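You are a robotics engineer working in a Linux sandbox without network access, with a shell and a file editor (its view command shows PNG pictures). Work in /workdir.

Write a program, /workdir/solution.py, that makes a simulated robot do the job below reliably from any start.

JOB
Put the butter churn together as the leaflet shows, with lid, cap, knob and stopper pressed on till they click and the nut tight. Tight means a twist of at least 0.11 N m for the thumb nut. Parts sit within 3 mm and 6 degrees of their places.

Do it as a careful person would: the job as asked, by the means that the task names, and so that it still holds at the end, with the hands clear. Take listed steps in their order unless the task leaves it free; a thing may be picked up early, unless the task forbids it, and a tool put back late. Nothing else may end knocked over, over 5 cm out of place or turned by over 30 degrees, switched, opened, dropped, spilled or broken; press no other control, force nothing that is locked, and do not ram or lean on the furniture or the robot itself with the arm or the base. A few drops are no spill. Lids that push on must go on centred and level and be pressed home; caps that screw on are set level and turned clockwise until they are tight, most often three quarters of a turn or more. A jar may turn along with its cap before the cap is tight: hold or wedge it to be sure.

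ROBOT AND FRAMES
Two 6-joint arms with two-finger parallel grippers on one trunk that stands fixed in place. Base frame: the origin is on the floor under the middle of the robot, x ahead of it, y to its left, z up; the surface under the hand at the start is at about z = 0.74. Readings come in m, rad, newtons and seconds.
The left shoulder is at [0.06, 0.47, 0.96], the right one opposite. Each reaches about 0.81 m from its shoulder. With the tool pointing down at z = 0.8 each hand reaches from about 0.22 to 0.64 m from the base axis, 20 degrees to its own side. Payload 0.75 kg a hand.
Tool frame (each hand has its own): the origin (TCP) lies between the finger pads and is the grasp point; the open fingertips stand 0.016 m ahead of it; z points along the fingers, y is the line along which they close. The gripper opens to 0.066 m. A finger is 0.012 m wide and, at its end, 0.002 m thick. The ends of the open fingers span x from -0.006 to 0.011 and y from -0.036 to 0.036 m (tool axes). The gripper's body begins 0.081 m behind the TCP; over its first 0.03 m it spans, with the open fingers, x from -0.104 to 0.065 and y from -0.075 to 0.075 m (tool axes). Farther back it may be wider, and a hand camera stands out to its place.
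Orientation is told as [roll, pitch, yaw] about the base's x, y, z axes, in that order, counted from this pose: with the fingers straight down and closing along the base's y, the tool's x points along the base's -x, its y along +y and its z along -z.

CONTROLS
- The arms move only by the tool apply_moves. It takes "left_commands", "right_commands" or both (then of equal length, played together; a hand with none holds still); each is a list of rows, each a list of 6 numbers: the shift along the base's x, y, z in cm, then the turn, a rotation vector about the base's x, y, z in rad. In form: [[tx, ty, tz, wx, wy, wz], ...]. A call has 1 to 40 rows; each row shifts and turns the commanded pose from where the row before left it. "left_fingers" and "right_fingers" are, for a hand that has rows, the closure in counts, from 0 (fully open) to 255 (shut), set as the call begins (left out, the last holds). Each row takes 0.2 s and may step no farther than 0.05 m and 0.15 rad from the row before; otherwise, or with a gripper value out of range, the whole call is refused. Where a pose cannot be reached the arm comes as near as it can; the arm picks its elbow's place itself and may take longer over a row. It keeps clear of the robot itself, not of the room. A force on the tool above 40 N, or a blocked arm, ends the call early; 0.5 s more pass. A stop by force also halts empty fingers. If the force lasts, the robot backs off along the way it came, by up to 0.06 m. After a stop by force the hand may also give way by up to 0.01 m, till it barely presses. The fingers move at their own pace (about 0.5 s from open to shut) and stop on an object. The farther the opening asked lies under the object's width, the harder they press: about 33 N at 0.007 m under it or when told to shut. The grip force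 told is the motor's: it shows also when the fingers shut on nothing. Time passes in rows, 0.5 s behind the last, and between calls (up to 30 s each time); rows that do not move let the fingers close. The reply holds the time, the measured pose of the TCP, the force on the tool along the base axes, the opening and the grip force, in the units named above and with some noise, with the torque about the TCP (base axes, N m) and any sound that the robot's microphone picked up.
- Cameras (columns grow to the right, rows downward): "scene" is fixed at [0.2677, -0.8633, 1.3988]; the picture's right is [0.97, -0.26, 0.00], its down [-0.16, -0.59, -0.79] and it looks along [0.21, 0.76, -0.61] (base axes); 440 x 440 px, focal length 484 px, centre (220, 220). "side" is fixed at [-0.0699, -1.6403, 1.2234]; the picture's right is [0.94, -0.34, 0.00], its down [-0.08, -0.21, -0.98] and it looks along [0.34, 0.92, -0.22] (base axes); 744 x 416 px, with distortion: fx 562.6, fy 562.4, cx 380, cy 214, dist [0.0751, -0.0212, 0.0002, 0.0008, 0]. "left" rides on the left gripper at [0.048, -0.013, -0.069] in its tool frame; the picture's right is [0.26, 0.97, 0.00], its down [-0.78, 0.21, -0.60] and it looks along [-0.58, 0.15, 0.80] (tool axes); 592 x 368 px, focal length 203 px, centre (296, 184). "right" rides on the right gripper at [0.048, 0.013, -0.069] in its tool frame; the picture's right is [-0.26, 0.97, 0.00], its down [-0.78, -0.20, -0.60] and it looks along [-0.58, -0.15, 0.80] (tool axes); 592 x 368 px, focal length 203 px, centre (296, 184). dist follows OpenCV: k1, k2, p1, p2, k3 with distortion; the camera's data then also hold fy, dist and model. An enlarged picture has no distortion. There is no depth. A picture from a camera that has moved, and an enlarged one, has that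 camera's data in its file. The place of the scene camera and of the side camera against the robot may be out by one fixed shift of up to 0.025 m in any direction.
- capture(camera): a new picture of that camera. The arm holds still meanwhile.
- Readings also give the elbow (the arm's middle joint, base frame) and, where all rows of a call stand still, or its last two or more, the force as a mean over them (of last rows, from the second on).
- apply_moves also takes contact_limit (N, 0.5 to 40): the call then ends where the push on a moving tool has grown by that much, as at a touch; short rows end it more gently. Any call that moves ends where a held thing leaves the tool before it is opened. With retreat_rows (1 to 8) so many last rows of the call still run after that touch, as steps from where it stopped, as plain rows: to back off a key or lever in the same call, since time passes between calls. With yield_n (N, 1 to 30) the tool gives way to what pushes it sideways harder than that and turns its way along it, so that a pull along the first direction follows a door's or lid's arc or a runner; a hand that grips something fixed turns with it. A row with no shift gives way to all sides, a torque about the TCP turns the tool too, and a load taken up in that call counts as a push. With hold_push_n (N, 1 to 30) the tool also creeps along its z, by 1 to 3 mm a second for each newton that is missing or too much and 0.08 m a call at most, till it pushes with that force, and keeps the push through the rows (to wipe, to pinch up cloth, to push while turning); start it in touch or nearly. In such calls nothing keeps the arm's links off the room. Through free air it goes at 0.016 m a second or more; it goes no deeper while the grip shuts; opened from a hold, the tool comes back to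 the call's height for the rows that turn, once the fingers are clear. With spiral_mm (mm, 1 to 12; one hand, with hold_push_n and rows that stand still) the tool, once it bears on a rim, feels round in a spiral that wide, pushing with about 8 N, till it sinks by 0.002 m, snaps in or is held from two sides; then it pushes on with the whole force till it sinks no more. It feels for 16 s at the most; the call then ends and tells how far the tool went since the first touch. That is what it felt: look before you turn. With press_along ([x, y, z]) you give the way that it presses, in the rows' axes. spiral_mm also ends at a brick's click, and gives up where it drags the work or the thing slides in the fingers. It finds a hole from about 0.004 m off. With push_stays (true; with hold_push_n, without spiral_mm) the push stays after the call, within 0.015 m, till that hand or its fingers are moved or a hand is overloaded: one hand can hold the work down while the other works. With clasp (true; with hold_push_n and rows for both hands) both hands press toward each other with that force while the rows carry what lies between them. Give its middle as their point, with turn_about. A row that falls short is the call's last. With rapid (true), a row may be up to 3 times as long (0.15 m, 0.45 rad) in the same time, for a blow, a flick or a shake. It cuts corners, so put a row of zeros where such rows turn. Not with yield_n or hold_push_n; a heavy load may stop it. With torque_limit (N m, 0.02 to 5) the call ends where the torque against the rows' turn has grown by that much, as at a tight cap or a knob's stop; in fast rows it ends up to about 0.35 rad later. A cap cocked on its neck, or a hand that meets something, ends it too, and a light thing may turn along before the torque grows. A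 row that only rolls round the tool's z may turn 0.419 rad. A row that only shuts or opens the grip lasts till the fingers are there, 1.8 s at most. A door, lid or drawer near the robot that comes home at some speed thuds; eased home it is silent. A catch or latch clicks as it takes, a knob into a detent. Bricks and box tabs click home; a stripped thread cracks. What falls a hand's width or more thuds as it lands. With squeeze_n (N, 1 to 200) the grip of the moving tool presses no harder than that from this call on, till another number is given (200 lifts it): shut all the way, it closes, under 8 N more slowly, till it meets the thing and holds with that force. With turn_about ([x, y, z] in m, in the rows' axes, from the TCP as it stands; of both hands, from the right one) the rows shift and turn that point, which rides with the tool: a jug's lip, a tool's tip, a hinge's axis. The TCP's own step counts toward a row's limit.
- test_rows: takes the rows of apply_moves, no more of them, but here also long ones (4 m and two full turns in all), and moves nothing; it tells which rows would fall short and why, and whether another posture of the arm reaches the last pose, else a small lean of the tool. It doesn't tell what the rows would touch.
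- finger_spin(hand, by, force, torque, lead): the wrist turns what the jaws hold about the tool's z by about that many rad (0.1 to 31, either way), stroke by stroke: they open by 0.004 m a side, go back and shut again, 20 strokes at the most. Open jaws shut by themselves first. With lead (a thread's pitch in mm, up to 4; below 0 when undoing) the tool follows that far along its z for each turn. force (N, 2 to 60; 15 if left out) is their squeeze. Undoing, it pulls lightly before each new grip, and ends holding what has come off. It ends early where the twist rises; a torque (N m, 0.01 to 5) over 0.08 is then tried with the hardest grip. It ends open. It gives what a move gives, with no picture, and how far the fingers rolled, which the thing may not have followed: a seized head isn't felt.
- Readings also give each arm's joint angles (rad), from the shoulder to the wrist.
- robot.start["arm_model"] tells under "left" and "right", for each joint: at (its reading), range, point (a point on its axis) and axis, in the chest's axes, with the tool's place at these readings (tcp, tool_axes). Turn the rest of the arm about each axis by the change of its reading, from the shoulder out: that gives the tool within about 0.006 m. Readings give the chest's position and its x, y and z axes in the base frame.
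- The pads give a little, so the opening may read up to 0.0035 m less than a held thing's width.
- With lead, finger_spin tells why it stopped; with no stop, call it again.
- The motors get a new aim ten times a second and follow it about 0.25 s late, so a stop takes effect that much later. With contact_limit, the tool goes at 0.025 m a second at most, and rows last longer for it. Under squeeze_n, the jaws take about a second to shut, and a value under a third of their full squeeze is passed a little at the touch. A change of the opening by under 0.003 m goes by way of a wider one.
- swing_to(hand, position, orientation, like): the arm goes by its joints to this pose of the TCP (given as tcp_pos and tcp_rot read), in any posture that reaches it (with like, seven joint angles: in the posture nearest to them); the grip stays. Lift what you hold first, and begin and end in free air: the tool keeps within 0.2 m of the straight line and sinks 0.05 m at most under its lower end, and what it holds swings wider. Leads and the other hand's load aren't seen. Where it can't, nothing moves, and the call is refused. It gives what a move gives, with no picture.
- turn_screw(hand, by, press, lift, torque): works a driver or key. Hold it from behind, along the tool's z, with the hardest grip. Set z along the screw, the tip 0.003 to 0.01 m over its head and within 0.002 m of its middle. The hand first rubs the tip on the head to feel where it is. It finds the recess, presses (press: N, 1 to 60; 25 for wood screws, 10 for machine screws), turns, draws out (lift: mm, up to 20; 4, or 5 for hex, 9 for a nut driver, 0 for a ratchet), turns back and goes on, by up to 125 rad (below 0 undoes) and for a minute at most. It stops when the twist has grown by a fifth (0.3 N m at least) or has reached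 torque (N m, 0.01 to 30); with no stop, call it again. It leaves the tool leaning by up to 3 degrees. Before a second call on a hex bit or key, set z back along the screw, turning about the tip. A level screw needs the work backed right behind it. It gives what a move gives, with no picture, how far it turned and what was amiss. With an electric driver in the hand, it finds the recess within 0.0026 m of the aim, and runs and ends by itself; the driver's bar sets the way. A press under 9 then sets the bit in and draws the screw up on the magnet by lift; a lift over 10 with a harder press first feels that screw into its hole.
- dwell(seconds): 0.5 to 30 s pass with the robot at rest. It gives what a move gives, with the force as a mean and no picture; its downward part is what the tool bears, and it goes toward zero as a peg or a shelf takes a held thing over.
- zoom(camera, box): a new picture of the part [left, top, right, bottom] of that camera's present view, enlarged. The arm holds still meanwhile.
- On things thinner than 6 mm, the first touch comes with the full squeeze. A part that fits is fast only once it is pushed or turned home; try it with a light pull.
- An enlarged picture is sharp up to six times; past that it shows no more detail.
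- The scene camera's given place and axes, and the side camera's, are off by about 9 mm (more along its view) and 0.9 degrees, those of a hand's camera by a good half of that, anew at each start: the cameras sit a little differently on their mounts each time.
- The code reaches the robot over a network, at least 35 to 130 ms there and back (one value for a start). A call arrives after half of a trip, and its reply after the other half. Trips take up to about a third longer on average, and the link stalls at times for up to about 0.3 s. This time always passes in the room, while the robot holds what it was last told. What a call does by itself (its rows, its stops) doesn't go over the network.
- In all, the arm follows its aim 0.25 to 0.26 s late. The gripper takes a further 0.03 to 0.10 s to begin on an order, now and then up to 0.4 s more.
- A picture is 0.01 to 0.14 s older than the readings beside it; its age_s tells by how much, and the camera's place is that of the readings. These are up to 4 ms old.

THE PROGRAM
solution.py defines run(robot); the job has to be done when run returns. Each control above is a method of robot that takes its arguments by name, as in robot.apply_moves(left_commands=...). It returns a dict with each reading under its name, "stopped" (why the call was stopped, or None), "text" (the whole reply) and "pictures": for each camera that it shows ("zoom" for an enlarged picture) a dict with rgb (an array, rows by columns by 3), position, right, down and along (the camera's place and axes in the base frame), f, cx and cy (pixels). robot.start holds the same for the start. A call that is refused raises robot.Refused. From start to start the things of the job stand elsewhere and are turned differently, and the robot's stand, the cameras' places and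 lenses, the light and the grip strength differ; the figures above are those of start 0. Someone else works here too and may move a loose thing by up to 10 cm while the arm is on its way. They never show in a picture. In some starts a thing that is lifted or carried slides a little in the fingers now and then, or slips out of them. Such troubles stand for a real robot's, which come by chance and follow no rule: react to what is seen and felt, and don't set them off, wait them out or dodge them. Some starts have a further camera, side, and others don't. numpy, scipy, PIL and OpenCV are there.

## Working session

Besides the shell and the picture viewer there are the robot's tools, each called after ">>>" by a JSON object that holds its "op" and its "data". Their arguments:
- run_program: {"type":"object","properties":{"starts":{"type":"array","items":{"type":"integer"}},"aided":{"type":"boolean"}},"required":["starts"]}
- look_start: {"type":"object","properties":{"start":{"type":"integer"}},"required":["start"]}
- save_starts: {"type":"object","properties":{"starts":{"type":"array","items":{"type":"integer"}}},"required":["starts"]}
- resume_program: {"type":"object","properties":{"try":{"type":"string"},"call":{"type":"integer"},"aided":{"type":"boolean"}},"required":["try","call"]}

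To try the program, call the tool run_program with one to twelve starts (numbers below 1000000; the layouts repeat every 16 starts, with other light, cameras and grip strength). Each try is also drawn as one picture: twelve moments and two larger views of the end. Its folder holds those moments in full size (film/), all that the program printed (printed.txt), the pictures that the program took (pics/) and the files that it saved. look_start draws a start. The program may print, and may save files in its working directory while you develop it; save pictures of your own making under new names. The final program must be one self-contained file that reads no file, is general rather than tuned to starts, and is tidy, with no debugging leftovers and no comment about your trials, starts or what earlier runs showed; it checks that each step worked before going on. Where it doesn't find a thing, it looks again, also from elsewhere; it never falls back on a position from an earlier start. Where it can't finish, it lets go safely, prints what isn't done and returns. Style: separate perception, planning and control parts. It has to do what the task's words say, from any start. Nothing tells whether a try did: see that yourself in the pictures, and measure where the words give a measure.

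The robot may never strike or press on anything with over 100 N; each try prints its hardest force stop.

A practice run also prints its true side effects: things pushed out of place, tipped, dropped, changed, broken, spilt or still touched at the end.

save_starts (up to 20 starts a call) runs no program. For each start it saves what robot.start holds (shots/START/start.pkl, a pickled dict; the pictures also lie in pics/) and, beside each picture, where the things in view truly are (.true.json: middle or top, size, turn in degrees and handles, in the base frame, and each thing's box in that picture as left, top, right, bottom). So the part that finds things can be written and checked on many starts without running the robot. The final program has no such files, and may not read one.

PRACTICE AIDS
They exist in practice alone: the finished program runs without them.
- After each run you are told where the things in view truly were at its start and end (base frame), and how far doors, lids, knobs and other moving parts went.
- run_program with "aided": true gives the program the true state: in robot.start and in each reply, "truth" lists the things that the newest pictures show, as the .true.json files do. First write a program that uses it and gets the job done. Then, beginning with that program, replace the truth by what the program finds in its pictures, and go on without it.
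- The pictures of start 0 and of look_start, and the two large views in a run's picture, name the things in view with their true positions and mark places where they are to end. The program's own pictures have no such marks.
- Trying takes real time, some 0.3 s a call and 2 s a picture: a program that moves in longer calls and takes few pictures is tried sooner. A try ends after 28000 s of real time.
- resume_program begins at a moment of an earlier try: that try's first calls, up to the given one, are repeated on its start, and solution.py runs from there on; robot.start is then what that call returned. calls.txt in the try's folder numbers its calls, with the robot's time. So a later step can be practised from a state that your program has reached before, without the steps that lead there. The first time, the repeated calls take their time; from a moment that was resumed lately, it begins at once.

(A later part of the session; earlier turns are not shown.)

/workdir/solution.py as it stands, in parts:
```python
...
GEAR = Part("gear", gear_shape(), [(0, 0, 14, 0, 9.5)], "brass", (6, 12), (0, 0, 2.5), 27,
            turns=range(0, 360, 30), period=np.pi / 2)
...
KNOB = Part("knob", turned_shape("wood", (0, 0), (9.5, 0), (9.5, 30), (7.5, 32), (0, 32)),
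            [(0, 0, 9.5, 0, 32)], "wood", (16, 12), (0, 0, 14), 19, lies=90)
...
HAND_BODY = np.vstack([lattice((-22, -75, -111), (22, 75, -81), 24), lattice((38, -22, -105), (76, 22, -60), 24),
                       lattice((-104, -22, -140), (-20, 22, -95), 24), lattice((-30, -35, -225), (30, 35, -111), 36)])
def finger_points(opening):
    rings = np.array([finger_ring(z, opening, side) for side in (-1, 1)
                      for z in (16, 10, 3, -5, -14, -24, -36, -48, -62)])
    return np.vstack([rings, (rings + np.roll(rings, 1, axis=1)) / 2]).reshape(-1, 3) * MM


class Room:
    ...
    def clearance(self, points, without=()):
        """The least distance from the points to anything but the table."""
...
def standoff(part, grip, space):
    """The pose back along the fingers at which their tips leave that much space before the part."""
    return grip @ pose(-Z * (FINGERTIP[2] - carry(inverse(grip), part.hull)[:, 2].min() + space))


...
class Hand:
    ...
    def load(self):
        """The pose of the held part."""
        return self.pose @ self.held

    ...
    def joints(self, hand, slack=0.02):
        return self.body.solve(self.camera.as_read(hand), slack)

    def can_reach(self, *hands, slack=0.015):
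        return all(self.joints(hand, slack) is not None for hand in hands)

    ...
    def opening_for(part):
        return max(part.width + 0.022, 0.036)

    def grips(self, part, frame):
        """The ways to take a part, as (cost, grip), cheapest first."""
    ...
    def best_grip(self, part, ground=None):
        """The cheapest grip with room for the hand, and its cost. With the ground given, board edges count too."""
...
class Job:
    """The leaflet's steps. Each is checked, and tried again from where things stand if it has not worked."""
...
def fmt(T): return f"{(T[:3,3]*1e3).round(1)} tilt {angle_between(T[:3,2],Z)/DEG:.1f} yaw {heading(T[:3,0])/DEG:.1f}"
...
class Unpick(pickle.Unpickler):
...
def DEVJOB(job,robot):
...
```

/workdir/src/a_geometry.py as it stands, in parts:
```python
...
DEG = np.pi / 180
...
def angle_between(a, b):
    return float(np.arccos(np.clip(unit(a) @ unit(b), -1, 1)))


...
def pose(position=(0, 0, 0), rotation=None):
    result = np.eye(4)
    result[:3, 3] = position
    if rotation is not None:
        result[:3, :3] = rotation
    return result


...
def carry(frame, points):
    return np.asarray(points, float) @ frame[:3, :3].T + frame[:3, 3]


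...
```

>>> {"op": "run_program", "data": {"starts": [0,2,5,9], "aided": true}}

```text
start 0: the program ran to its end; ended at 1118 s after 741 calls; force stops 0; side effects: none; picture: runs/036_start0/film.png
truly, at the start (base frame, m): churn jar middle [0.438, -0.024, 0.805], turned 177.0 degrees; churn paddle middle [0.423, 0.212, 0.822], turned 142.0 degrees; small gear middle [0.576, -0.279, 0.753], turned -115.0 degrees; crank wheel middle [0.628, -0.395, 0.771], turned 19.0 degrees; churn lid middle [0.442, 0.406, 0.777], turned -101.0 degrees; shaft cap middle [0.461, -0.371, 0.754], turned 146.0 degrees; thumb nut middle [0.622, -0.189, 0.754], turned 154.0 degrees; crank knob middle [0.658, -0.096, 0.756], turned -125.0 degrees; filler stopper middle [0.559, -0.525, 0.751], turned -61.0 degrees; parts board middle [0.535, 0.319, 0.753], turned -84.0 degrees; parts board middle [0.572, -0.337, 0.744], turned -90.0 degrees
truly, at the end (base frame, m): churn jar middle [0.283, -0.002, 0.805], turned 135.0 degrees; churn paddle middle [0.283, -0.002, 0.822], turned 123.0 degrees; small gear middle [0.283, -0.003, 0.883], turned 33.0 degrees; crank wheel middle [0.253, 0.009, 0.901], turned 57.0 degrees; churn lid middle [0.283, -0.002, 0.891], turned -177.0 degrees; shaft cap middle [0.283, -0.002, 0.895], turned -166.0 degrees; thumb nut middle [0.245, -0.004, 0.915], turned 72.0 degrees; crank knob middle [0.272, 0.039, 0.924], turned -142.0 degrees; filler stopper middle [0.316, 0.0, 0.889], turned 14.0 degrees; parts board middle [0.535, 0.319, 0.753], turned -84.0 degrees; parts board middle [0.572, -0.337, 0.744], turned -90.0 degrees
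the churn is put together

start 2: the program ran to its end; ended at 219 s after 145 calls; force stops 0; side effects: none; picture: runs/036_start2/film.png
truly, at the start (base frame, m): churn jar middle [0.478, -0.152, 0.805], turned 96.0 degrees; churn paddle middle [0.625, -0.029, 0.814], turned 91.0 degrees; small gear middle [0.569, -0.163, 0.745], turned 171.0 degrees; crank wheel middle [0.631, -0.504, 0.771], turned -131.0 degrees; churn lid middle [0.492, 0.31, 0.777], turned 45.0 degrees; shaft cap middle [0.527, -0.529, 0.754], turned 119.0 degrees; thumb nut middle [0.484, -0.46, 0.754], turned -9.0 degrees; crank knob middle [0.788, -0.417, 0.756], turned -24.0 degrees; filler stopper middle [0.42, -0.397, 0.759], turned -57.0 degrees; parts board middle [0.557, -0.481, 0.744], turned -84.0 degrees; parts board middle [0.534, 0.222, 0.753], turned -106.0 degrees
truly, at the end (base frame, m): churn jar middle [0.283, 0.003, 0.805], turned 130.0 degrees; churn paddle middle [0.349, -0.213, 0.782], turned -89.0 degrees; small gear middle [0.569, -0.163, 0.745], turned 171.0 degrees; crank wheel middle [0.631, -0.504, 0.771], turned -131.0 degrees; churn lid middle [0.492, 0.31, 0.777], turned 45.0 degrees; shaft cap middle [0.527, -0.529, 0.754], turned 119.0 degrees; thumb nut middle [0.484, -0.46, 0.754], turned -9.0 degrees; crank knob middle [0.788, -0.417, 0.756], turned -24.0 degrees; filler stopper middle [0.42, -0.397, 0.759], turned -57.0 degrees; parts board middle [0.557, -0.481, 0.744], turned -84.0 degrees
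stopped: the jar is not where it was
not done: paddle, lid, gear, cap, wheel, nut, knob, stopper

start 5: the program ran to its end; ended at 1106 s after 619 calls; force stops 0; side effects: none; picture: runs/036_start5/film.png
truly, at the start (base frame, m): churn jar middle [0.4, -0.065, 0.805], turned 91.0 degrees; churn paddle middle [0.506, 0.089, 0.814], turned 30.0 degrees; small gear middle [0.643, -0.385, 0.753], turned 85.0 degrees; crank wheel middle [0.435, -0.434, 0.771], turned -58.0 degrees; churn lid middle [0.516, 0.373, 0.777], turned -101.0 degrees; shaft cap middle [0.441, -0.338, 0.754], turned 63.0 degrees; thumb nut middle [0.642, -0.492, 0.754], turned -78.0 degrees; crank knob middle [0.6, -0.003, 0.756], turned 149.0 degrees; filler stopper middle [0.695, -0.327, 0.759], turned -175.0 degrees; parts board middle [0.559, -0.371, 0.744], turned -86.0 degrees
truly, at the end (base frame, m): churn jar middle [0.278, -0.008, 0.805], turned 108.0 degrees; churn paddle middle [0.278, -0.008, 0.822], turned 9.0 degrees; small gear middle [0.278, -0.008, 0.883], turned 99.0 degrees; crank wheel middle [0.247, 0.001, 0.902], turned 62.0 degrees; churn lid middle [0.278, -0.008, 0.892], turned -174.0 degrees; shaft cap middle [0.278, -0.008, 0.895], turned 117.0 degrees; thumb nut middle [0.24, -0.012, 0.916], turned -167.0 degrees; crank knob middle [0.6, -0.003, 0.756], turned 149.0 degrees; filler stopper middle [0.695, -0.327, 0.759], turned -175.0 degrees; parts board middle [0.559, -0.371, 0.744], turned -86.0 degrees; parts board middle [0.567, 0.295, 0.753], turned -90.0 degrees
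stopped: the left hand cannot take the knob
not done: knob, stopper

start 9: the program ran to its end; ended at 306 s after 180 calls; force stops 0; side effects: none; picture: runs/036_start9/film.png
truly, at the start (base frame, m): churn jar middle [0.491, 0.114, 0.805], turned -38.0 degrees; churn paddle middle [0.59, 0.279, 0.822], turned -155.0 degrees; small gear middle [0.679, 0.17, 0.745], turned 120.0 degrees; crank wheel middle [0.612, -0.336, 0.771], turned -129.0 degrees; churn lid middle [0.604, 0.442, 0.777], turned -37.0 degrees; shaft cap middle [0.399, -0.016, 0.746], turned -150.0 degrees; thumb nut middle [0.609, -0.211, 0.754], turned -110.0 degrees; crank knob middle [0.527, -0.217, 0.764], turned -120.0 degrees; filler stopper middle [0.41, -0.309, 0.759], turned -4.0 degrees; parts board middle [0.551, -0.234, 0.744], turned -92.0 degrees
truly, at the end (base frame, m): churn jar middle [0.29, 0.043, 0.805], turned -83.0 degrees; churn paddle middle [0.291, 0.043, 0.822], turned 28.0 degrees; small gear middle [0.679, 0.17, 0.745], turned 120.0 degrees; crank wheel middle [0.612, -0.336, 0.771], turned -129.0 degrees; churn lid middle [0.29, 0.043, 0.891], turned -179.0 degrees; shaft cap middle [0.399, -0.016, 0.746], turned -150.0 degrees; thumb nut middle [0.609, -0.211, 0.754], turned -110.0 degrees; crank knob middle [0.527, -0.217, 0.764], turned -120.0 degrees; filler stopper middle [0.41, -0.309, 0.759], turned -4.0 degrees; parts board middle [0.539, 0.406, 0.753], turned -99.0 degrees; checked cloth middle [0.387, -0.745, 0.754]
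stopped: the left hand cannot take the gear
not done: gear, cap, wheel, nut, knob, stopper
```

```bash
cd /workdir; for s in 0 2 5 9; do echo "--- $s"; grep -n "=====\|SETBACK\|HEARD\|CHECKPOINT\|END\|lacks\|closer" runs/036_start$s/log.txt | cut -c1-170; done; cat runs/036_start0/printed.txt
```

```text
--- 0
9:[54 75s] closer gear 0.73 1.00 m0.73 n199 [ 572.1 -263.2  744.6] tilt 2.7 yaw 66.6 err[-4 16 -4] T0 v1
14:[54 75s] CHECKPOINT survey call 54 cpu 5
15:[54 75s] ===== jar
26:[75 106s] CHECKPOINT jar call 75 cpu 6
27:[75 106s] ===== paddle
50:[107 158s] CHECKPOINT paddle call 107 cpu 10
51:[107 158s] ===== lid
82:[135 201s] SETBACK the lid does not go into the jar
116:[154 229s] SETBACK the lid does not go into the jar
158:[187 282s]   > apply_moves None HEARD snap
164:[191 286s] CHECKPOINT lid call 191 cpu 18
165:[191 286s] ===== gear
192:[229 337s] CHECKPOINT gear call 229 cpu 22
193:[229 337s] ===== cap
218:[266 380s]   > apply_moves None HEARD snap
228:[277 386s] CHECKPOINT cap call 277 cpu 25
229:[277 386s] ===== wheel
262:[317 447s] CHECKPOINT wheel call 317 cpu 30
263:[317 447s] ===== nut
379:[488 794s]   > apply_moves stopped in row 3 (right hand): the torque grew by the amount asked; the commanded pose is now the measured one HEARD None
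387:[504 816s] CHECKPOINT nut call 504 cpu 43
388:[504 816s] ===== knob
430:[568 918s]   > apply_moves None HEARD snap
442:[578 925s] CHECKPOINT knob call 578 cpu 50
443:[578 925s] ===== stopper
470:[612 974s]   > apply_moves None HEARD snap
480:[621 982s] SETBACK the stopper does not sit in its place
500:[653 1010s]   > apply_moves None HEARD pop
526:[677 1038s]   > apply_moves None HEARD snap
531:[683 1044s] SETBACK the stopper does not sit in its place
549:[713 1082s]   > apply_moves None HEARD pop
570:[732 1104s]   > apply_moves None HEARD snap
578:[740 1110s] CHECKPOINT stopper call 740 cpu 73
579:[741 1118s] END ['jar', 'paddle', 'lid', 'gear', 'cap', 'wheel', 'nut', 'knob', 'stopper'] cpu 73
--- 2
9:[54 81s] closer gear 0.73 1.00 m0.73 n199 [ 571.1 -178.7  744.5] tilt 2.2 yaw 78.6 err[  2 -15   4] T0 v1
14:[54 81s] CHECKPOINT survey call 54 cpu 5
15:[54 81s] ===== jar
27:[78 116s] CHECKPOINT jar call 78 cpu 6
28:[78 116s] ===== paddle
43:[100 154s] SETBACK the jar is not where it was
57:[105 159s] SETBACK the jar is not where it was
71:[110 164s] SETBACK the jar is not where it was
85:[115 168s] SETBACK the jar is not where it was
99:[120 173s] SETBACK the jar is not where it was
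113:[125 178s] SETBACK the jar is not where it was
127:[130 183s] SETBACK the jar is not where it was
144:[145 219s] END ['jar'] cpu 12
--- 5
5:[54 82s] closer jar 0.89 0.00 m0.44 n716 [401.1 -66.9 744.7] tilt 0.7 yaw 1.4 err[ 1 -1  5] T0 v1
8:[58 93s] closer wheel 0.66 0.27 m0.42 n621 [ 427.5 -422.8  744.3] tilt 0.7 yaw -55.8 err[ 1 -1 -4] T0 v3
10:[61 103s] closer wheel 0.17 0.36 m0.12 n577 [773.4 -44.2 749.4] tilt 11.1 yaw -38.2 err[348 384   4] T0 v5
12:[66 118s] closer wheel 0.18 0.79 m0.16 n352 [716.5  74.9 763. ] tilt 42.9 yaw 9.8 err[308 504   0] T0 v7
15:[70 131s] closer gear 0.68 1.00 m0.68 n200 [ 643.3 -386.   744.3] tilt 1.2 yaw 87.1 err[ 0 -1 -4] T0 v8
20:[84 166s] closer wheel 0.01 0.21 m0.01 n559 [376.3 402.3 770.8] tilt 48.1 yaw -7.8 err[-31 835   4] T0 v10
22:[89 176s] closer wheel 0.56 0.13 m0.31 n630 [ 427.3 -422.9  744.2] tilt 0.5 yaw -28.0 err[ 6  4 -4] T0 v12
24:[93 183s] closer wheel 0.56 0.14 m0.32 n629 [ 427.1 -423.4  744.3] tilt 0.5 yaw -28.0 err[ 6  4 -4] T0 v14
26:[141 293s] closer wheel 0.67 0.25 m0.41 n617 [ 427.2 -422.7  744.3] tilt 0.7 yaw -55.7 err[ 1 -1 -4] T0 v16
28:[145 304s] closer wheel 0.33 0.32 m0.21 n539 [ 831.4 -125.6  762. ] tilt 40.3 yaw 93.7 err[410 326   8] T0 v18
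30:[149 311s] closer wheel 0.24 0.24 m0.15 n580 [ 852.8 -118.9  746.1] tilt 4.4 yaw 90.9 err[419 329  -1] T0 v20
32:[197 414s] closer wheel 0.67 0.26 m0.42 n620 [ 427.4 -422.7  744.3] tilt 0.7 yaw -55.7 err[ 1 -1 -4] T0 v22
34:[197 414s] CHECKPOINT survey call 197 cpu 66
35:[197 414s] ===== jar
47:[221 448s] CHECKPOINT jar call 221 cpu 68
48:[221 448s] ===== paddle
80:[262 511s] CHECKPOINT paddle call 262 cpu 72
81:[262 511s] ===== lid
115:[295 565s]   > apply_moves None HEARD snap
120:[298 567s] CHECKPOINT lid call 298 cpu 76
121:[298 567s] ===== gear
152:[341 621s] CHECKPOINT gear call 341 cpu 79
153:[341 621s] ===== cap
179:[381 664s]   > apply_moves None HEARD snap
189:[392 670s] CHECKPOINT cap call 392 cpu 83
190:[392 670s] ===== wheel
222:[431 728s] CHECKPOINT wheel call 431 cpu 88
223:[431 728s] ===== nut
327:[588 1058s]   > apply_moves stopped in row 10 (right hand): the torque grew by the amount asked; the commanded pose is now the measured one HEARD None
335:[604 1079s] CHECKPOINT nut call 604 cpu 101
336:[604 1079s] ===== knob
337:[605 1086s] SETBACK the left hand cannot take the knob
349:[607 1089s] SETBACK the left hand cannot take the knob
361:[609 1091s] SETBACK the left hand cannot take the knob
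373:[612 1096s] SETBACK the left hand cannot take the knob
385:[614 1098s] SETBACK the left hand cannot take the knob
397:[616 1101s] SETBACK the left hand cannot take the knob
409:[618 1104s] SETBACK the left hand cannot take the knob
421:[619 1106s] END ['jar', 'paddle', 'lid', 'gear', 'cap', 'wheel', 'nut'] cpu 102
--- 9
7:[55 84s] closer wheel 0.60 0.79 m0.54 n604 [ 624.5 -318.5  744.2] tilt 0.5 yaw -125.7 err[ 3  5 -4] T0 v2
14:[55 84s] CHECKPOINT survey call 55 cpu 10
15:[55 84s] ===== jar
26:[78 124s] CHECKPOINT jar call 78 cpu 12
27:[78 124s] ===== paddle
51:[113 184s] CHECKPOINT paddle call 113 cpu 16
52:[113 184s] ===== lid
89:[153 253s]   > apply_moves None HEARD snap
95:[157 257s] CHECKPOINT lid call 157 cpu 21
96:[157 257s] ===== gear
98:[161 264s] SETBACK the left hand cannot take the gear
109:[164 270s] SETBACK the left hand cannot take the gear
120:[167 276s] SETBACK the left hand cannot take the gear
131:[170 281s] SETBACK the left hand cannot take the gear
142:[173 287s] SETBACK the left hand cannot take the gear
153:[176 292s] SETBACK the left hand cannot take the gear
164:[179 298s] SETBACK the left hand cannot take the gear
175:[180 306s] END ['jar', 'paddle', 'lid'] cpu 22
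the churn is put together
```

View /workdir/runs/036_start0/film.png

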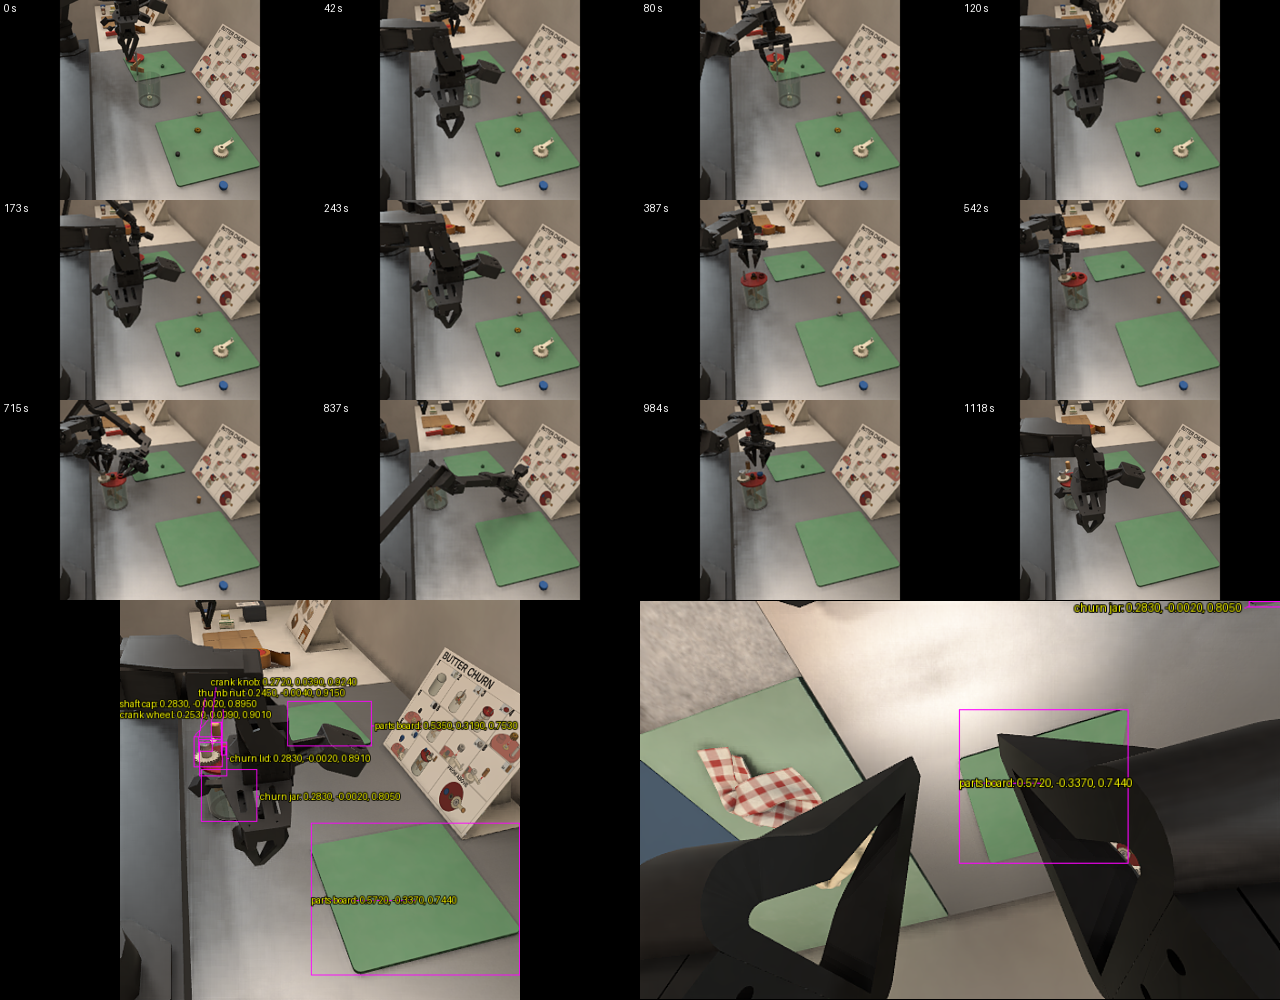

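```bash
cd /workdir; ls -la --time-style=full-iso runs/036_start0/{solution.py,log.txt}; sed -n '52,163p' runs/036_start0/log.txt | grep -v "truth \(gear\|wheel\|cap\|nut\|knob\|stopper\)" | cut -c1-175
```

```text
-rw-r--r-- 1 agent agent  39449 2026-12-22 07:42:33.367705297 +0000 runs/036_start0/log.txt
-rw-r--r-- 1 agent agent 110654 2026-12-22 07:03:08.644473015 +0000 runs/036_start0/solution.py
[110 164s] sight lid 0.72 1.00 n622 [445.  402.9 747.8] tilt 0.2 yaw -103.8 v21
[113 166s] sight lid 0.71 0.94 n602 [445.2 403.1 746.9] tilt 0.1 yaw -103.9 v22
[115 170s] sight lid 0.67 0.89 n563 [445.1 403.1 747.2] tilt 0.1 yaw -104.0 v23
[115 170s]   miss [-0.27  1.39 -0.76] 0.5
[117 173s]   gripped 0.0093 33.2 [ 2.9 36.6 48.8] tilt 179.5 yaw -89.9
[119 175s]   load 0.68 0.76 [ 2.  38.  48.3] tilt 178.8 yaw -89.2 0.0093 v24
[121 181s]   load 0.70 0.88 [ 1.9 37.9 48.4] tilt 178.9 yaw -89.3 0.0093 v25
[122 181s] sight jar 0.72 0.71 n384 [285.2  -7.6 736.6] tilt 0.5 yaw -45.3 v26
[123 181s]   INSPECT paddle 0.67 0.91 n253 [-0.6  0.4  0.5] tilt 0.6 yaw 165.1 v27
[123 181s]    truth paddle [0.288, -0.001, 0.822] 122.0 tilt 0 [0.748, 0.896]
[125 184s] sight jar 0.85 0.50 n201 [284.7 -11.4 736.4] tilt 0.1 yaw -45.3 v28
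[125 184s] seen [[[284.12  -8.99 867.19]
  [283.63  -9.65 893.73]]

 [[284.91 -11.26 866.36]
  [284.43 -11.91 892.9 ]]] [285.7  -13.52 865.53] [285.22 -14.17 892.07]
[126 187s]   miss [ 0.74 -1.08 -7.17] 0.5
[127 190s]   miss [ 0.13 -0.79  0.93] 0.4
[128 190s]   load 0.69 0.81 [ 1.9 37.9 48.6] tilt 178.9 yaw -89.3 0.0093 v29
[129 192s]   miss [  0.93  -0.65 -10.27] 0.1
[130 194s]   miss [ 1.52  1.39 -0.14] 0.2
[131 196s]   miss [ 0.78  0.33 -0.25] 0.4
[132 196s]   load 0.69 0.84 [ 1.9 37.8 48.6] tilt 178.8 yaw -89.3 0.0093 v30
[133 199s]   lower 8.0 [0.02 1.46 5.35] [-5.4 13.6  0.6]
[134 201s]   lower 7.3 [ 0.31 -0.04  4.58] [ 1.7 -3.5 12.6]
[135 201s]   load 0.66 0.81 [ 2.6 38.3 48. ] tilt 179.3 yaw -90.0 0.0093 v31
[135 201s]   REL lid [ 0.23 -0.28 -3.6 ] [285.9 -13.8 861.9] tilt 0.9 yaw -179.3
[135 201s]    truth lid [0.288, -0.002, 0.892] -177.0 tilt 1 [0.862, 0.922]
[135 201s]    truth jar [0.288, -0.002, 0.805] 135.0 tilt 0 [0.74, 0.87]
[135 201s]    truth paddle [0.288, -0.002, 0.822] 122.0 tilt 0 [0.748, 0.896]
[135 201s] SETBACK the lid does not go into the jar
[135 201s]    truth jar [0.288, -0.002, 0.805] 135.0 tilt 0 [0.74, 0.87]
[135 201s]    truth paddle [0.288, -0.002, 0.822] 122.0 tilt 0 [0.748, 0.896]
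[135 201s]    truth lid [0.288, -0.002, 0.892] -177.0 tilt 1 [0.862, 0.922]
[135 201s]    truth leaflet [0.83, -0.035, 0.873] -88.0 tilt 0 [0.74, 1.005]
[141 211s]   load 0.69 0.83 [ 3.  37.9 48.4] tilt 179.1 yaw -90.5 0.0093 v32
[142 211s] sight jar 0.72 0.72 n366 [284.4  -8.9 736.8] tilt 0.1 yaw -45.3 v33
[143 211s]   INSPECT paddle 0.66 0.90 n216 [-0.6  0.7  1. ] tilt 0.5 yaw 165.2 v34
[143 211s]    truth paddle [0.288, -0.001, 0.822] 122.0 tilt 0 [0.748, 0.896]
[145 215s] sight jar 0.85 0.50 n185 [284.7 -11.7 736.3] tilt 0.1 yaw -45.3 v35
[145 215s] seen [[[284.07  -9.1  866.98]
  [284.04  -9.51 893.93]]

 [[284.88 -11.42 866.23]
  [284.85 -11.83 893.18]]] [285.69 -13.74 865.48] [285.66 -14.15 892.43]
[146 218s]   miss [ 1.71  0.72 -8.12] 0.3
[147 220s]   miss [1.71 0.04 0.47] 0.3
[148 220s]   load 0.69 0.84 [ 3.  37.8 48.5] tilt 179.0 yaw -90.5 0.0093 v36
[149 222s]   miss [ 0.6  -0.25 -7.86] 0.3
[150 225s]   miss [ 0.73 -1.35  0.44] 0.3
[151 225s]   load 0.69 0.82 [ 3.  37.8 48.5] tilt 179.0 yaw -90.5 0.0093 v37
[152 227s]   lower 8.0 [0.55 1.52 5.82] [-1.6  4.1  1.9]
[153 229s]   lower 7.8 [0.45 0.36 4.47] [ 2.2 -7.4 13.8]
[154 229s]   load 0.67 0.83 [ 3.6 38.4 47.9] tilt 179.6 yaw -91.1 0.0093 v38
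[154 229s]   REL lid [ 0.67 -0.04 -3.8 ] [286.4 -13.8 861.7] tilt 1.0 yaw -179.4
[154 229s]    truth lid [0.288, -0.002, 0.892] -177.0 tilt 1 [0.862, 0.922]
[154 229s]    truth jar [0.288, -0.002, 0.805] 135.0 tilt 0 [0.74, 0.87]
[154 229s]    truth paddle [0.288, -0.002, 0.822] 122.0 tilt 0 [0.748, 0.896]
[154 229s] SETBACK the lid does not go into the jar
[154 229s]    truth jar [0.288, -0.002, 0.805] 135.0 tilt 0 [0.74, 0.87]
[154 229s]    truth paddle [0.288, -0.002, 0.822] 122.0 tilt 0 [0.748, 0.896]
[154 229s]    truth lid [0.288, -0.002, 0.892] -177.0 tilt 1 [0.862, 0.922]
[154 229s]    truth leaflet [0.83, -0.035, 0.873] -88.0 tilt 0 [0.74, 1.005]
[160 240s]   load 0.69 0.83 [ 3.8 37.8 48.3] tilt 179.2 yaw -91.4 0.0093 v39
[161 240s] sight jar 0.71 0.68 n374 [284.2  -8.7 736.7] tilt 0.1 yaw -45.3 v40
[162 240s]   INSPECT paddle 0.68 0.90 n224 [-0.4  0.7  0.8] tilt 0.5 yaw 165.2 v41
[162 240s]    truth paddle [0.288, -0.001, 0.822] 122.0 tilt 0 [0.748, 0.896]
[164 243s] sight jar 0.85 0.50 n190 [284.9 -11.6 736.5] tilt 0.1 yaw -45.3 v42
[164 243s] seen [[[283.94  -9.09 866.91]
  [283.86  -9.54 893.74]]

 [[285.14 -11.29 866.51]
  [285.06 -11.75 893.34]]] [286.34 -13.5  866.11] [286.26 -13.95 892.93]
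[165 246s]   miss [ -0.66   2.06 -10.11] 0.2
[166 248s]   miss [ 0.93  2.63 -0.3 ] 0.2
[167 250s]   miss [ 0.07  0.78 -2.62] 0.2
[168 252s]   miss [-0.03 -0.72 -0.45] 0.1
[169 252s]   load 0.69 0.84 [ 3.9 37.7 48.5] tilt 179.2 yaw -91.4 0.0093 v43
[170 255s]   miss [ 1.4  -0.02 -6.3 ] 0.3
[171 257s]   miss [1.47 0.58 0.03] 0.5
[172 259s]   miss [0.37 0.43 1.  ] 0.1
[173 259s]   load 0.68 0.81 [ 3.9 37.7 48.5] tilt 179.1 yaw -91.4 0.0093 v44
[174 262s]   lower 8.0 [-0.12  1.14  4.8 ] [ 0.3 -1.7  4.3]
[175 264s]   lower 6.8 [-0.28  0.35  3.8 ] [ 2.9 -9.9 15.5]
[176 264s]   load 0.67 0.80 [ 4.2 38.3 47.7] tilt 179.8 yaw -91.7 0.0093 v45
[176 264s]   REL lid [-0.06 -0.32 -4.31] [286.3 -13.8 861.8] tilt 1.0 yaw -179.5
[176 264s]    truth lid [0.288, -0.002, 0.892] -177.0 tilt 1 [0.862, 0.922]
[176 264s]    truth jar [0.288, -0.002, 0.805] 135.0 tilt 0 [0.74, 0.87]
[176 264s]    truth paddle [0.288, -0.002, 0.822] 122.0 tilt 0 [0.748, 0.896]
[181 273s] sight lid 0.75 1.00 n501 [286.7 -10.5 862.1] tilt 0.3 yaw -178.9 v46
[183 276s] sight lid 0.74 0.91 n408 [286.  -10.2 862.1] tilt 0.2 yaw -179.3 v47
[183 276s]   miss [ -0.52   1.04 -12.33] 0.3
[185 278s] sight lid 0.72 0.83 n369 [286.2 -10.5 861.8] tilt 0.1 yaw -179.3 v48
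[185 278s]   miss [-0.04  0.93 -1.81] 0.1
[187 282s]   > apply_moves None HEARD snap
[187 282s]   press 10 [ 4.77 -8.4  15.06] [287.2 -12.6 892.6]
[190 286s] sight lid 0.78 0.97 n502 [286.3 -10.8 860.8] tilt 0.2 yaw -179.0 v49
[191 286s]   square [(0.62, 122), (0.63, 122), (0.61, 122), (0.49, 107), (0.43, 154), (0.42, 169)]
[191 286s]    truth paddle [0.288, -0.002, 0.822] 122.0 tilt 0 [0.748, 0.896]
[191 286s]    truth lid [0.288, -0.002, 0.891] -177.0 tilt 0 [0.862, 0.92]
```

```bash
cd /workdir; sed -n '405,442p;462,480p;521,531p;566,578p' runs/036_start0/log.txt | cut -c1-160; echo; sed -n 28,43p runs/036_start2/log.txt | cut -c1-160
```

```text
[531 864s]   lower 5.0 [ 0.73  0.88 15.14] [ 3.6  6.6 13.3]
[532 866s]   lower 5.0 [ 0.84  0.85 15.04] [ 2.1  5.1 16. ]
[537 871s] sight knob 0.94 1.00 n151 [ 300.7 -247.1  738.5] tilt 1.9 yaw -134.6 v176
[540 878s] sight knob 0.98 1.00 n161 [ 307.4 -246.1  741.2] tilt 0.6 yaw -134.7 v177
[544 881s] sight knob 0.86 1.00 n162 [ 307.9 -247.8  741.3] tilt 0.4 yaw -134.7 v178
[546 884s] sight knob 0.88 1.00 n162 [ 308.1 -248.2  741.2] tilt 0.4 yaw -134.7 v179
[546 884s]   miss [-0.3   0.4  -1.58] 1.2
[548 886s] sight knob 0.87 0.98 n162 [ 308.2 -248.5  741.2] tilt 0.2 yaw -134.7 v180
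[548 886s]   miss [-0.8   0.07 -0.27] 1.1
[550 889s]   gripped 0.0173 32.2 [ 3.7  0.2 30.3] tilt 178.9 yaw -14.8
[552 891s]   load 0.87 0.88 [ 2.9  0.2 29.5] tilt 178.8 yaw -14.9 0.0173 v181
[555 902s]   load 0.88 0.93 [ 2.8  0.1 29.4] tilt 178.9 yaw -14.9 0.0173 v182
[556 902s] sight lid 0.92 0.73 n57 [280.   -1.4 863.6] tilt 0.8 yaw -175.8 v183
[557 902s] sight lid 0.97 0.82 n55 [281.7  -1.1 864.2] tilt 0.1 yaw -175.8 v184
[558 902s]   INSPECT wheel 0.69 1.00 n321 [ 0.1  0.6 -1. ] tilt 1.2 yaw -124.5 v185
[558 902s]    truth wheel [0.252, 0.008, 0.901] 58.0 tilt 0 [0.878, 0.924]
[560 907s] track wheel 0.68 0.82 n326 [243.6  -5.3 880.1] tilt 0.5 yaw 59.5 v186
[560 907s]   miss [ 1.48 -0.45 -1.18] 1.4
[562 910s] track wheel 0.68 0.78 n314 [243.7  -5.1 880.2] tilt 0.5 yaw 59.6 v187
[562 910s]   miss [1.92 0.33 1.43] 0.2
[564 912s] track wheel 0.70 0.97 n321 [243.7  -4.9 880.1] tilt 0.4 yaw 59.6 v188
[564 912s]   miss [ 0.67 -0.84 -0.95] 0.3
[565 912s]   load 0.83 0.87 [ 2.9  0.1 29.4] tilt 179.0 yaw -14.9 0.0173 v189
[566 914s]   lower 8.0 [-1.   -2.   11.06] [-2.2 -5.1  1.9]
[567 916s]   lower 8.0 [-1.25 -2.24  2.36] [-3.1 -8.9  1.7]
[568 918s]   > apply_moves None HEARD snap
[568 918s]   lower 4.4 [-0.41 -0.21 -0.33] [ 3.7  9.8 11.9]
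[569 918s]   load 0.80 0.87 [ 2.8  0.2 29.4] tilt 178.8 yaw -14.9 0.0173 v190
[570 918s] track wheel 0.64 0.94 n268 [243.5  -5.  880.6] tilt 1.3 yaw 58.8 v191
[570 918s]   REL knob [ 0.3 -0.3  0.4] tilt 1.4 yaw 1.2
[570 918s]    truth knob [0.272, 0.039, 0.923] -142.0 tilt 0 [0.907, 0.939]
[575 925s] sight lid 0.88 0.90 n131 [282.   -1.6 864.7] tilt 0.3 yaw -175.0 v192
[576 925s]   INSPECT knob 0.88 1.00 n161 [ 1.  -0.8 -0.5] tilt 2.9 yaw -75.6 v193
[576 925s]    truth knob [0.272, 0.039, 0.923] -142.0 tilt 2 [0.907, 0.94]
[577 925s] sight lid 0.86 0.99 n127 [281.6  -2.  864.7] tilt 0.1 yaw -175.0 v194
[578 925s]   INSPECT knob 0.88 1.00 n162 [ 0.9 -0.7 -0.4] tilt 2.8 yaw -75.6 v195
[578 925s]    truth knob [0.272, 0.039, 0.923] -142.0 tilt 2 [0.907, 0.94]
[578 925s] CHECKPOINT knob call 578 cpu 50
[604 961s]    truth wheel [0.252, 0.009, 0.901] 57.0 tilt 2 [0.877, 0.925]
[606 967s] track lid 0.72 0.84 n131 [280.7  -3.  864.6] tilt 0.3 yaw -175.7 v208
[606 967s]   miss [-0.34  0.76  2.87] 0.5
[608 969s] track lid 0.76 0.90 n122 [280.7  -3.  864.8] tilt 0.4 yaw -175.9 v209
[608 969s]   miss [0.02 1.33 4.27] 0.2
[610 972s] track lid 0.75 0.96 n127 [280.6  -3.1 864.8] tilt 0.3 yaw -175.9 v210
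[610 972s]   miss [ 0.   -0.56  2.55] 0.4
[611 972s]   load 0.78 0.92 [ 4.3 -0.1 28.1] tilt 179.5 yaw 149.9 0.0244 v211
[612 974s]   > apply_moves None HEARD snap
[612 974s]   lower 8.0 [-0.33 -0.05  0.85] [6.5 9.9 4.1]
[613 975s]   lower 2.9 [0.15 0.36 0.33] [1.3 0.1 7.3]
[614 975s]   load 0.74 0.99 [ 4.4 -0.1 28.1] tilt 179.4 yaw 150.0 0.0244 v212
[615 975s] track lid 0.73 0.97 n108 [280.9  -3.1 864.6] tilt 0.3 yaw -175.9 v213
[615 975s]   REL stopper [ 0.  -0.1  0.6] tilt 0.1 yaw 0.8
[615 975s]    truth stopper [0.316, 0.0, 0.889] 18.0 tilt 0 [0.878, 0.9]
[620 982s] sight lid 0.70 0.86 n110 [282.2  -2.4 864.2] tilt 5.2 yaw -174.7 v214
[621 982s]   INSPECT stopper 0.58 1.00 n150 [3.4 1.4 3.6] tilt 3.0 yaw -105.3 v215
[621 982s]    truth stopper [0.316, 0.0, 0.889] 18.0 tilt 0 [0.878, 0.9]
[621 982s] SETBACK the stopper does not sit in its place
[674 1036s]   lower 4.8 [0.5  0.54 3.1 ] [ 7.8 15.5  1.3]
[675 1036s]   load 0.76 0.97 [ 1.7 -0.2 27.6] tilt 179.4 yaw 105.2 0.0242 v239
[676 1036s] track lid 0.74 0.89 n105 [280.5  -3.  865.1] tilt 0.6 yaw -176.1 v240
[676 1036s]   REL stopper [ 0.2 -0.6  3.1] tilt 0.6 yaw 0.9
[676 1036s]    truth stopper [0.317, 0.0, 0.892] 62.0 tilt 0 [0.881, 0.903]
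[677 1038s]   > apply_moves None HEARD snap
[677 1038s]   press 6 [ -9.2  -14.72   2.1 ] [315.6   0.9 908.3]
[682 1044s] sight lid 0.71 1.00 n115 [281.9  -3.4 864.5] tilt 5.1 yaw -172.8 v241
[683 1044s]   INSPECT stopper 0.62 1.00 n150 [3.  1.2 3.3] tilt 3.3 yaw -62.1 v242
[683 1044s]    truth stopper [0.316, -0.001, 0.889] 62.0 tilt 0 [0.878, 0.9]
[683 1044s] SETBACK the stopper does not sit in its place
[730 1102s]   load 0.67 1.00 [ 2.6  0.1 27.1] tilt 179.8 yaw 60.1 0.0242 v263
[731 1102s] track lid 0.73 0.97 n121 [280.9  -8.9 861.1] tilt 0.3 yaw -179.3 v264
[731 1102s]   REL stopper [0.3 0.1 1.8] tilt 0.2 yaw 1.0
[731 1102s]    truth stopper [0.316, 0.0, 0.89] 14.0 tilt 0 [0.879, 0.901]
[732 1104s]   > apply_moves None HEARD snap
[732 1104s]   press 6 [  8.65 -16.26  15.39] [316.9  -9.9 904.4]
[737 1110s] sight lid 0.82 0.98 n151 [281.1  -9.1 860.9] tilt 0.3 yaw -179.2 v265
[738 1110s]   INSPECT stopper 0.67 1.00 n150 [-0.1 -0.1  0.7] tilt 0.4 yaw -104.0 v266
[738 1110s]    truth stopper [0.316, 0.0, 0.889] 14.0 tilt 0 [0.878, 0.9]
[739 1110s] sight lid 0.78 0.92 n152 [281.3  -8.9 860.7] tilt 0.1 yaw -179.1 v267
[740 1110s]   INSPECT stopper 0.67 1.00 n150 [ 0.  -0.2  0.6] tilt 0.3 yaw -104.0 v268
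[740 1110s]    truth stopper [0.316, 0.0, 0.889] 14.0 tilt 0 [0.878, 0.9]
[740 1110s] CHECKPOINT stopper call 740 cpu 73

[78 116s] ===== paddle
[81 122s] sight paddle 0.66 0.99 n234 [616.6 -13.6 734.5] tilt 3.1 yaw 92.3 v9
[84 126s] sight paddle 0.64 0.97 n244 [630.  -25.8 735.7] tilt 1.0 yaw 90.7 v10
[86 129s] sight paddle 0.62 0.95 n210 [627.6 -25.8 735.2] tilt 0.3 yaw 90.6 v11
[86 129s]   miss [-3.43  1.02 -2.57] 0.4
[88 131s] sight paddle 0.62 0.96 n215 [627.  -26.2 735.4] tilt 0.1 yaw 90.6 v12
[88 131s]   miss [-2.22  0.08 -2.41] 0.4
[90 134s] sight paddle 0.62 0.96 n216 [627.2 -26.1 735.4] tilt 0.1 yaw 90.5 v13
[90 134s]   miss [-2.2   0.08 -0.96] 0.1
[92 136s] sight paddle 0.61 0.96 n217 [627.1 -26.3 735.7] tilt 0.1 yaw 90.5 v14
[92 136s]   miss [-0.75  0.3   1.64] 0.3
[94 139s]   gripped 0.009 32.4 [98.8 -0.8 94.1] tilt 130.0 yaw 110.1
[96 142s]   load 0.62 0.96 [98.6 -1.6 94.3] tilt 130.0 yaw 110.0 0.009 v15
[99 154s]   load 0.67 0.97 [98.8 -0.9 94.4] tilt 129.9 yaw 110.2 0.0089 v16
[100 154s] sight jar 0.44 0.50 n18 [283.2   7.1 746.5] tilt 3.5 yaw 29.9 v17
[100 154s] SETBACK the jar is not where it was
```

```bash
cd /workdir; python3 tools.py tmp/a.png 3 0.72 runs/036_start0/v{183,185,208,214,215,194,195,265}.jpg runs/036_start2/v017.jpg
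```

```text
(no output)
```

View /workdir/tmp/a.png

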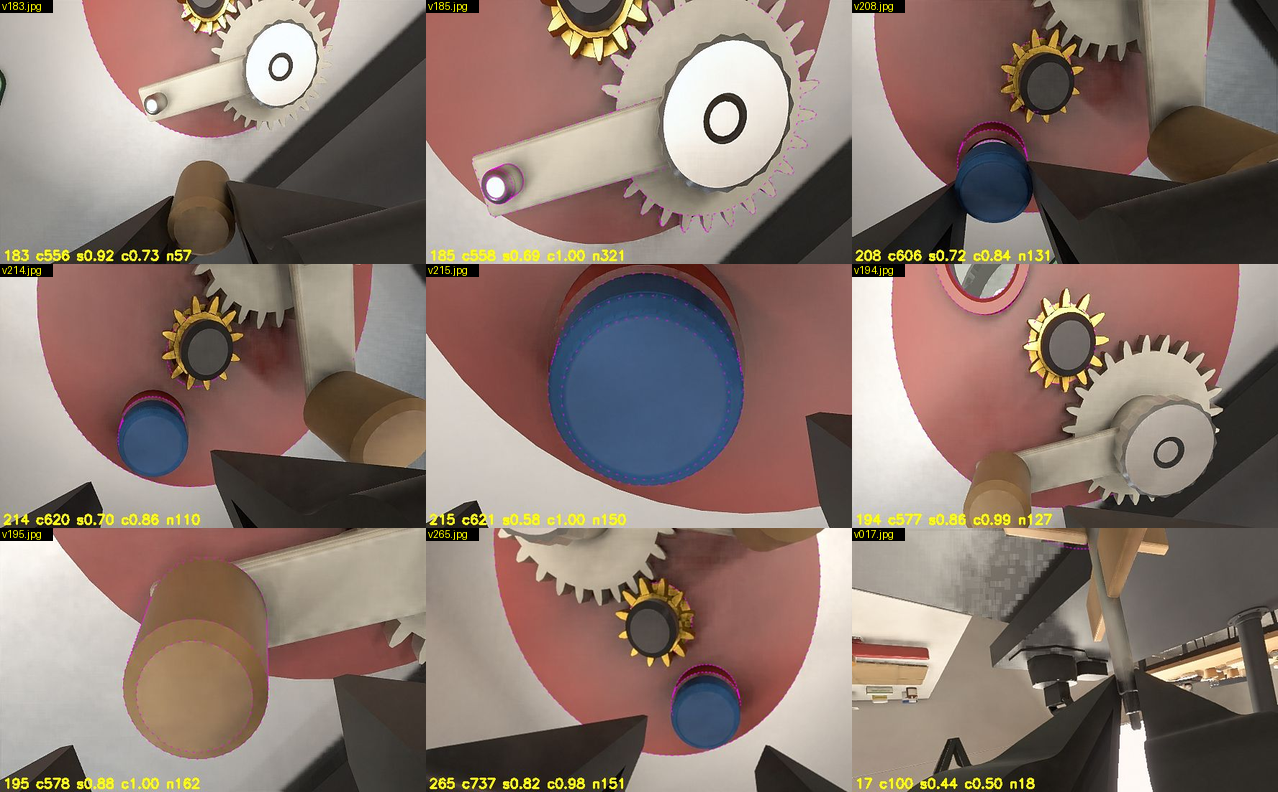

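```bash
cd /workdir; sed -n 96,99p runs/036_start9/log.txt | cut -c1-150; sed -n 336,338p runs/036_start5/log.txt | cut -c1-150; sed -n 106,178p src/a_geometry.py; cat > tmp/off.py <<'E'
import sys,glob,pickle,time,types
sys.path.insert(0,'/workdir')
from solution import *
import solution as S
def loadjob(path):
    S.RESUME=path; S.UNTIL=''
    st=Unpick(open(path,'rb')).load()
    r=types.SimpleNamespace(start=st['start'],Refused=KeyError)
    return DEVJOB(Job(r),r)
if __name__=='__main__':
  for ck,part in (('runs/036_start9/ck_lid.pkl',GEAR),('runs/036_start5/ck_nut.pkl',KNOB)):
    job=loadjob(ck); fr=job.room.places[part]; print(fmt(fr),job.room.back)
    for h in job.hands:
        G=h.grips(part,fr); print(h.name,len(G),h.best_grip(part)[0])
        for c,g in G[:8]:
            way=[fr@g,fr@g@pose(-Z*.025),fr@standoff(part,g,.028)]
            op=h.opening_for(part)
            print('  ',round(c,2),round(angle_between((fr@g)[:3,2],-Z)/DEG),h.joints(fr@g),[round(job.room.clearance(carry(w,finger_points(op)),[part])*1e3) for w in way],[round(job.room.clearance(carry(w,HAND_BODY))*1e3) for w in way],round(carry(way[0],HAND_BODY)[:,2].min(),3),h.can_reach(way[-1]))
E
python3 tmp/off.py
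```

```text
[157 257s] ===== gear
[160 264s] sight gear 0.78 0.96 n188 [679.5 183.1 736.3] tilt 0.7 yaw 33.2 v40
[161 264s] SETBACK the left hand cannot take the gear
[161 264s]    truth jar [0.29, 0.043, 0.805] -83.0 tilt 0 [0.74, 0.87]
[604 1079s] ===== knob
[605 1086s] SETBACK the left hand cannot take the knob
[605 1086s]    truth jar [0.278, -0.008, 0.805] 108.0 tilt 0 [0.74, 0.87]


class Kinematics:
    """One arm: waist, shoulder, elbow and a three-joint wrist, with the same signs on both sides."""

    USED = [0, 1, 3, 4, 5, 6]
    WRIST_TO_TOOL = np.array([[0, 0, 1.0], [0, 1, 0], [-1, 0, 0]])

    def __init__(self, start, hand):
        model = start["arm_model"][hand]
        point, axis = (np.array(model[key])[self.USED] for key in ("point", "axis"))
        at = np.array(model["at"])[self.USED]
        self.shoulder = np.array(start["chest position"]) + point[1]
        self.upper = norm(point[2] - point[1])
        self.fore = norm(point[4] - point[2])
        self.hand = norm(np.array(model["tcp"]) - point[4])
        mirror = np.sign(axis[0, 2])
        self.signs = np.array([mirror, 1, 1, mirror, 1, mirror])
        self.crook = np.arccos((point[2] - point[1])[2] / self.upper) - at[1]
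        self.limits = np.sort(np.array(model["range"])[self.USED] * self.signs[:, None], axis=1)

    def joints_of(self, angles):
        return np.array(angles)[self.USED] * self.signs

    def angles_of(self, q):
        return [float(a) for a in np.insert(q * self.signs, 2, 0.0)]

    def bearing(self, point):
        return heading(point - self.shoulder)

    def reach(self, point):
        return norm((point - self.shoulder)[:2])

    def slack(self, tool):
        """How much farther the wrist could go from the shoulder."""
        return self.upper + self.fore - norm(tool[:3, 3] - tool[:3, 2] * self.hand - self.shoulder)

    def chain(self, q):
        """Axis and place of each joint, and the tool's pose."""
        waist = turn(Z * q[0])
        elbow = self.shoulder + waist @ turn(Y * (q[1] + self.crook)) @ Z * self.upper
        fore = waist @ turn(Y * (q[1] + q[2] - np.pi / 2))
        wrist = elbow + fore[:, 0] * self.fore
        rolled = fore @ turn(X * q[3])
        bent = rolled @ turn(Y * q[4])
        tool = pose(wrist + bent[:, 0] * self.hand, bent @ turn(X * q[5]) @ self.WRIST_TO_TOOL)
        axes = np.array([Z, waist[:, 1], waist[:, 1], fore[:, 0], rolled[:, 1], bent[:, 0]])
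        return axes, np.array([self.shoulder, self.shoulder, elbow, wrist, wrist, wrist]), tool

    def forward(self, q):
        return self.chain(q)[2]

    def jacobian(self, q):
        axes, places, tool = self.chain(q)
        return np.hstack([np.cross(axes, tool[:3, 3] - places), axes]).T

    def solve(self, tool, slack=0.0):
        """Joint angles for a tool pose, or None where the arm keeps less than slack in hand."""
        wrist = tool[:3, 3] - tool[:3, 2] * self.hand - self.shoulder
        span, a, b = norm(wrist), self.upper, self.fore
        if not 0.12 < span < a + b - slack - 1e-5:
            return None
        waist = heading(wrist)
        shoulder = (np.arccos(wrist[2] / span) - self.crook
                    - np.arccos((a * a + span * span - b * b) / (2 * a * span)))
        elbow = np.pi + self.crook - np.arccos((a * a + b * b - span * span) / (2 * a * b))
        m = (turn(Z * waist) @ turn(Y * (shoulder + elbow - np.pi / 2))).T @ tool[:3, :3] @ self.WRIST_TO_TOOL.T
        q = np.array([waist, shoulder, elbow, np.arctan2(m[1, 0], -m[2, 0]),
                      np.arccos(np.clip(m[0, 0], -1, 1)), np.arctan2(m[0, 1], m[0, 2])])
        if slack and (np.any(q < self.limits[:, 0] + 0.1) or np.any(q > self.limits[:, 1] - 0.1)
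                      or q[4] < 0.2 or abs(q[3]) > 1.7):
            return None
        return q
[674.9 158.2 744.8] tilt 3.3 yaw 31.0 0.7239758188001093
left 6 3.7883819725376817
   2.58 41 [-0.43  1.04  1.05 -0.39  0.36  0.35] [38, 61, 74] [69, 93, 109] 0.758 True
   2.87 41 [-0.43  1.03  1.08 -0.41  0.34 -2.76] [38, 61, 74] [77, 105, 119] 0.762 True
   2.99 40 [-0.55  1.1   0.9   0.5   0.58 -0.95] [51, 75, 91] [69, 93, 109] 0.761 True
   3.03 40 [-0.56  1.09  0.93  0.53  0.56  2.16] [51, 75, 91] [77, 111, 132] 0.766 True
   3.34 50 [-0.58  1.06  1.07  1.03  0.44 -1.49] [52, 78, 95] [69, 92, 110] 0.743 True
   3.37 50 [-0.59  1.06  1.09  1.07  0.43  1.61] [52, 78, 95] [75, 109, 118] 0.74 True
right 0 inf
[613.5   0.3 744.8] tilt 5.0 yaw -0.0 0.7465947828938944
left 0 inf
right 2 inf
   3.26 55 [ 0.77  1.11  0.99 -1.16  0.24  1.26] [133, 157, 165] [72, 81, 78] 0.746 True
   3.35 55 [ 0.77  1.11  1.01 -1.24  0.23 -1.79] [133, 157, 145] [66, 79, 76] 0.738 True
```

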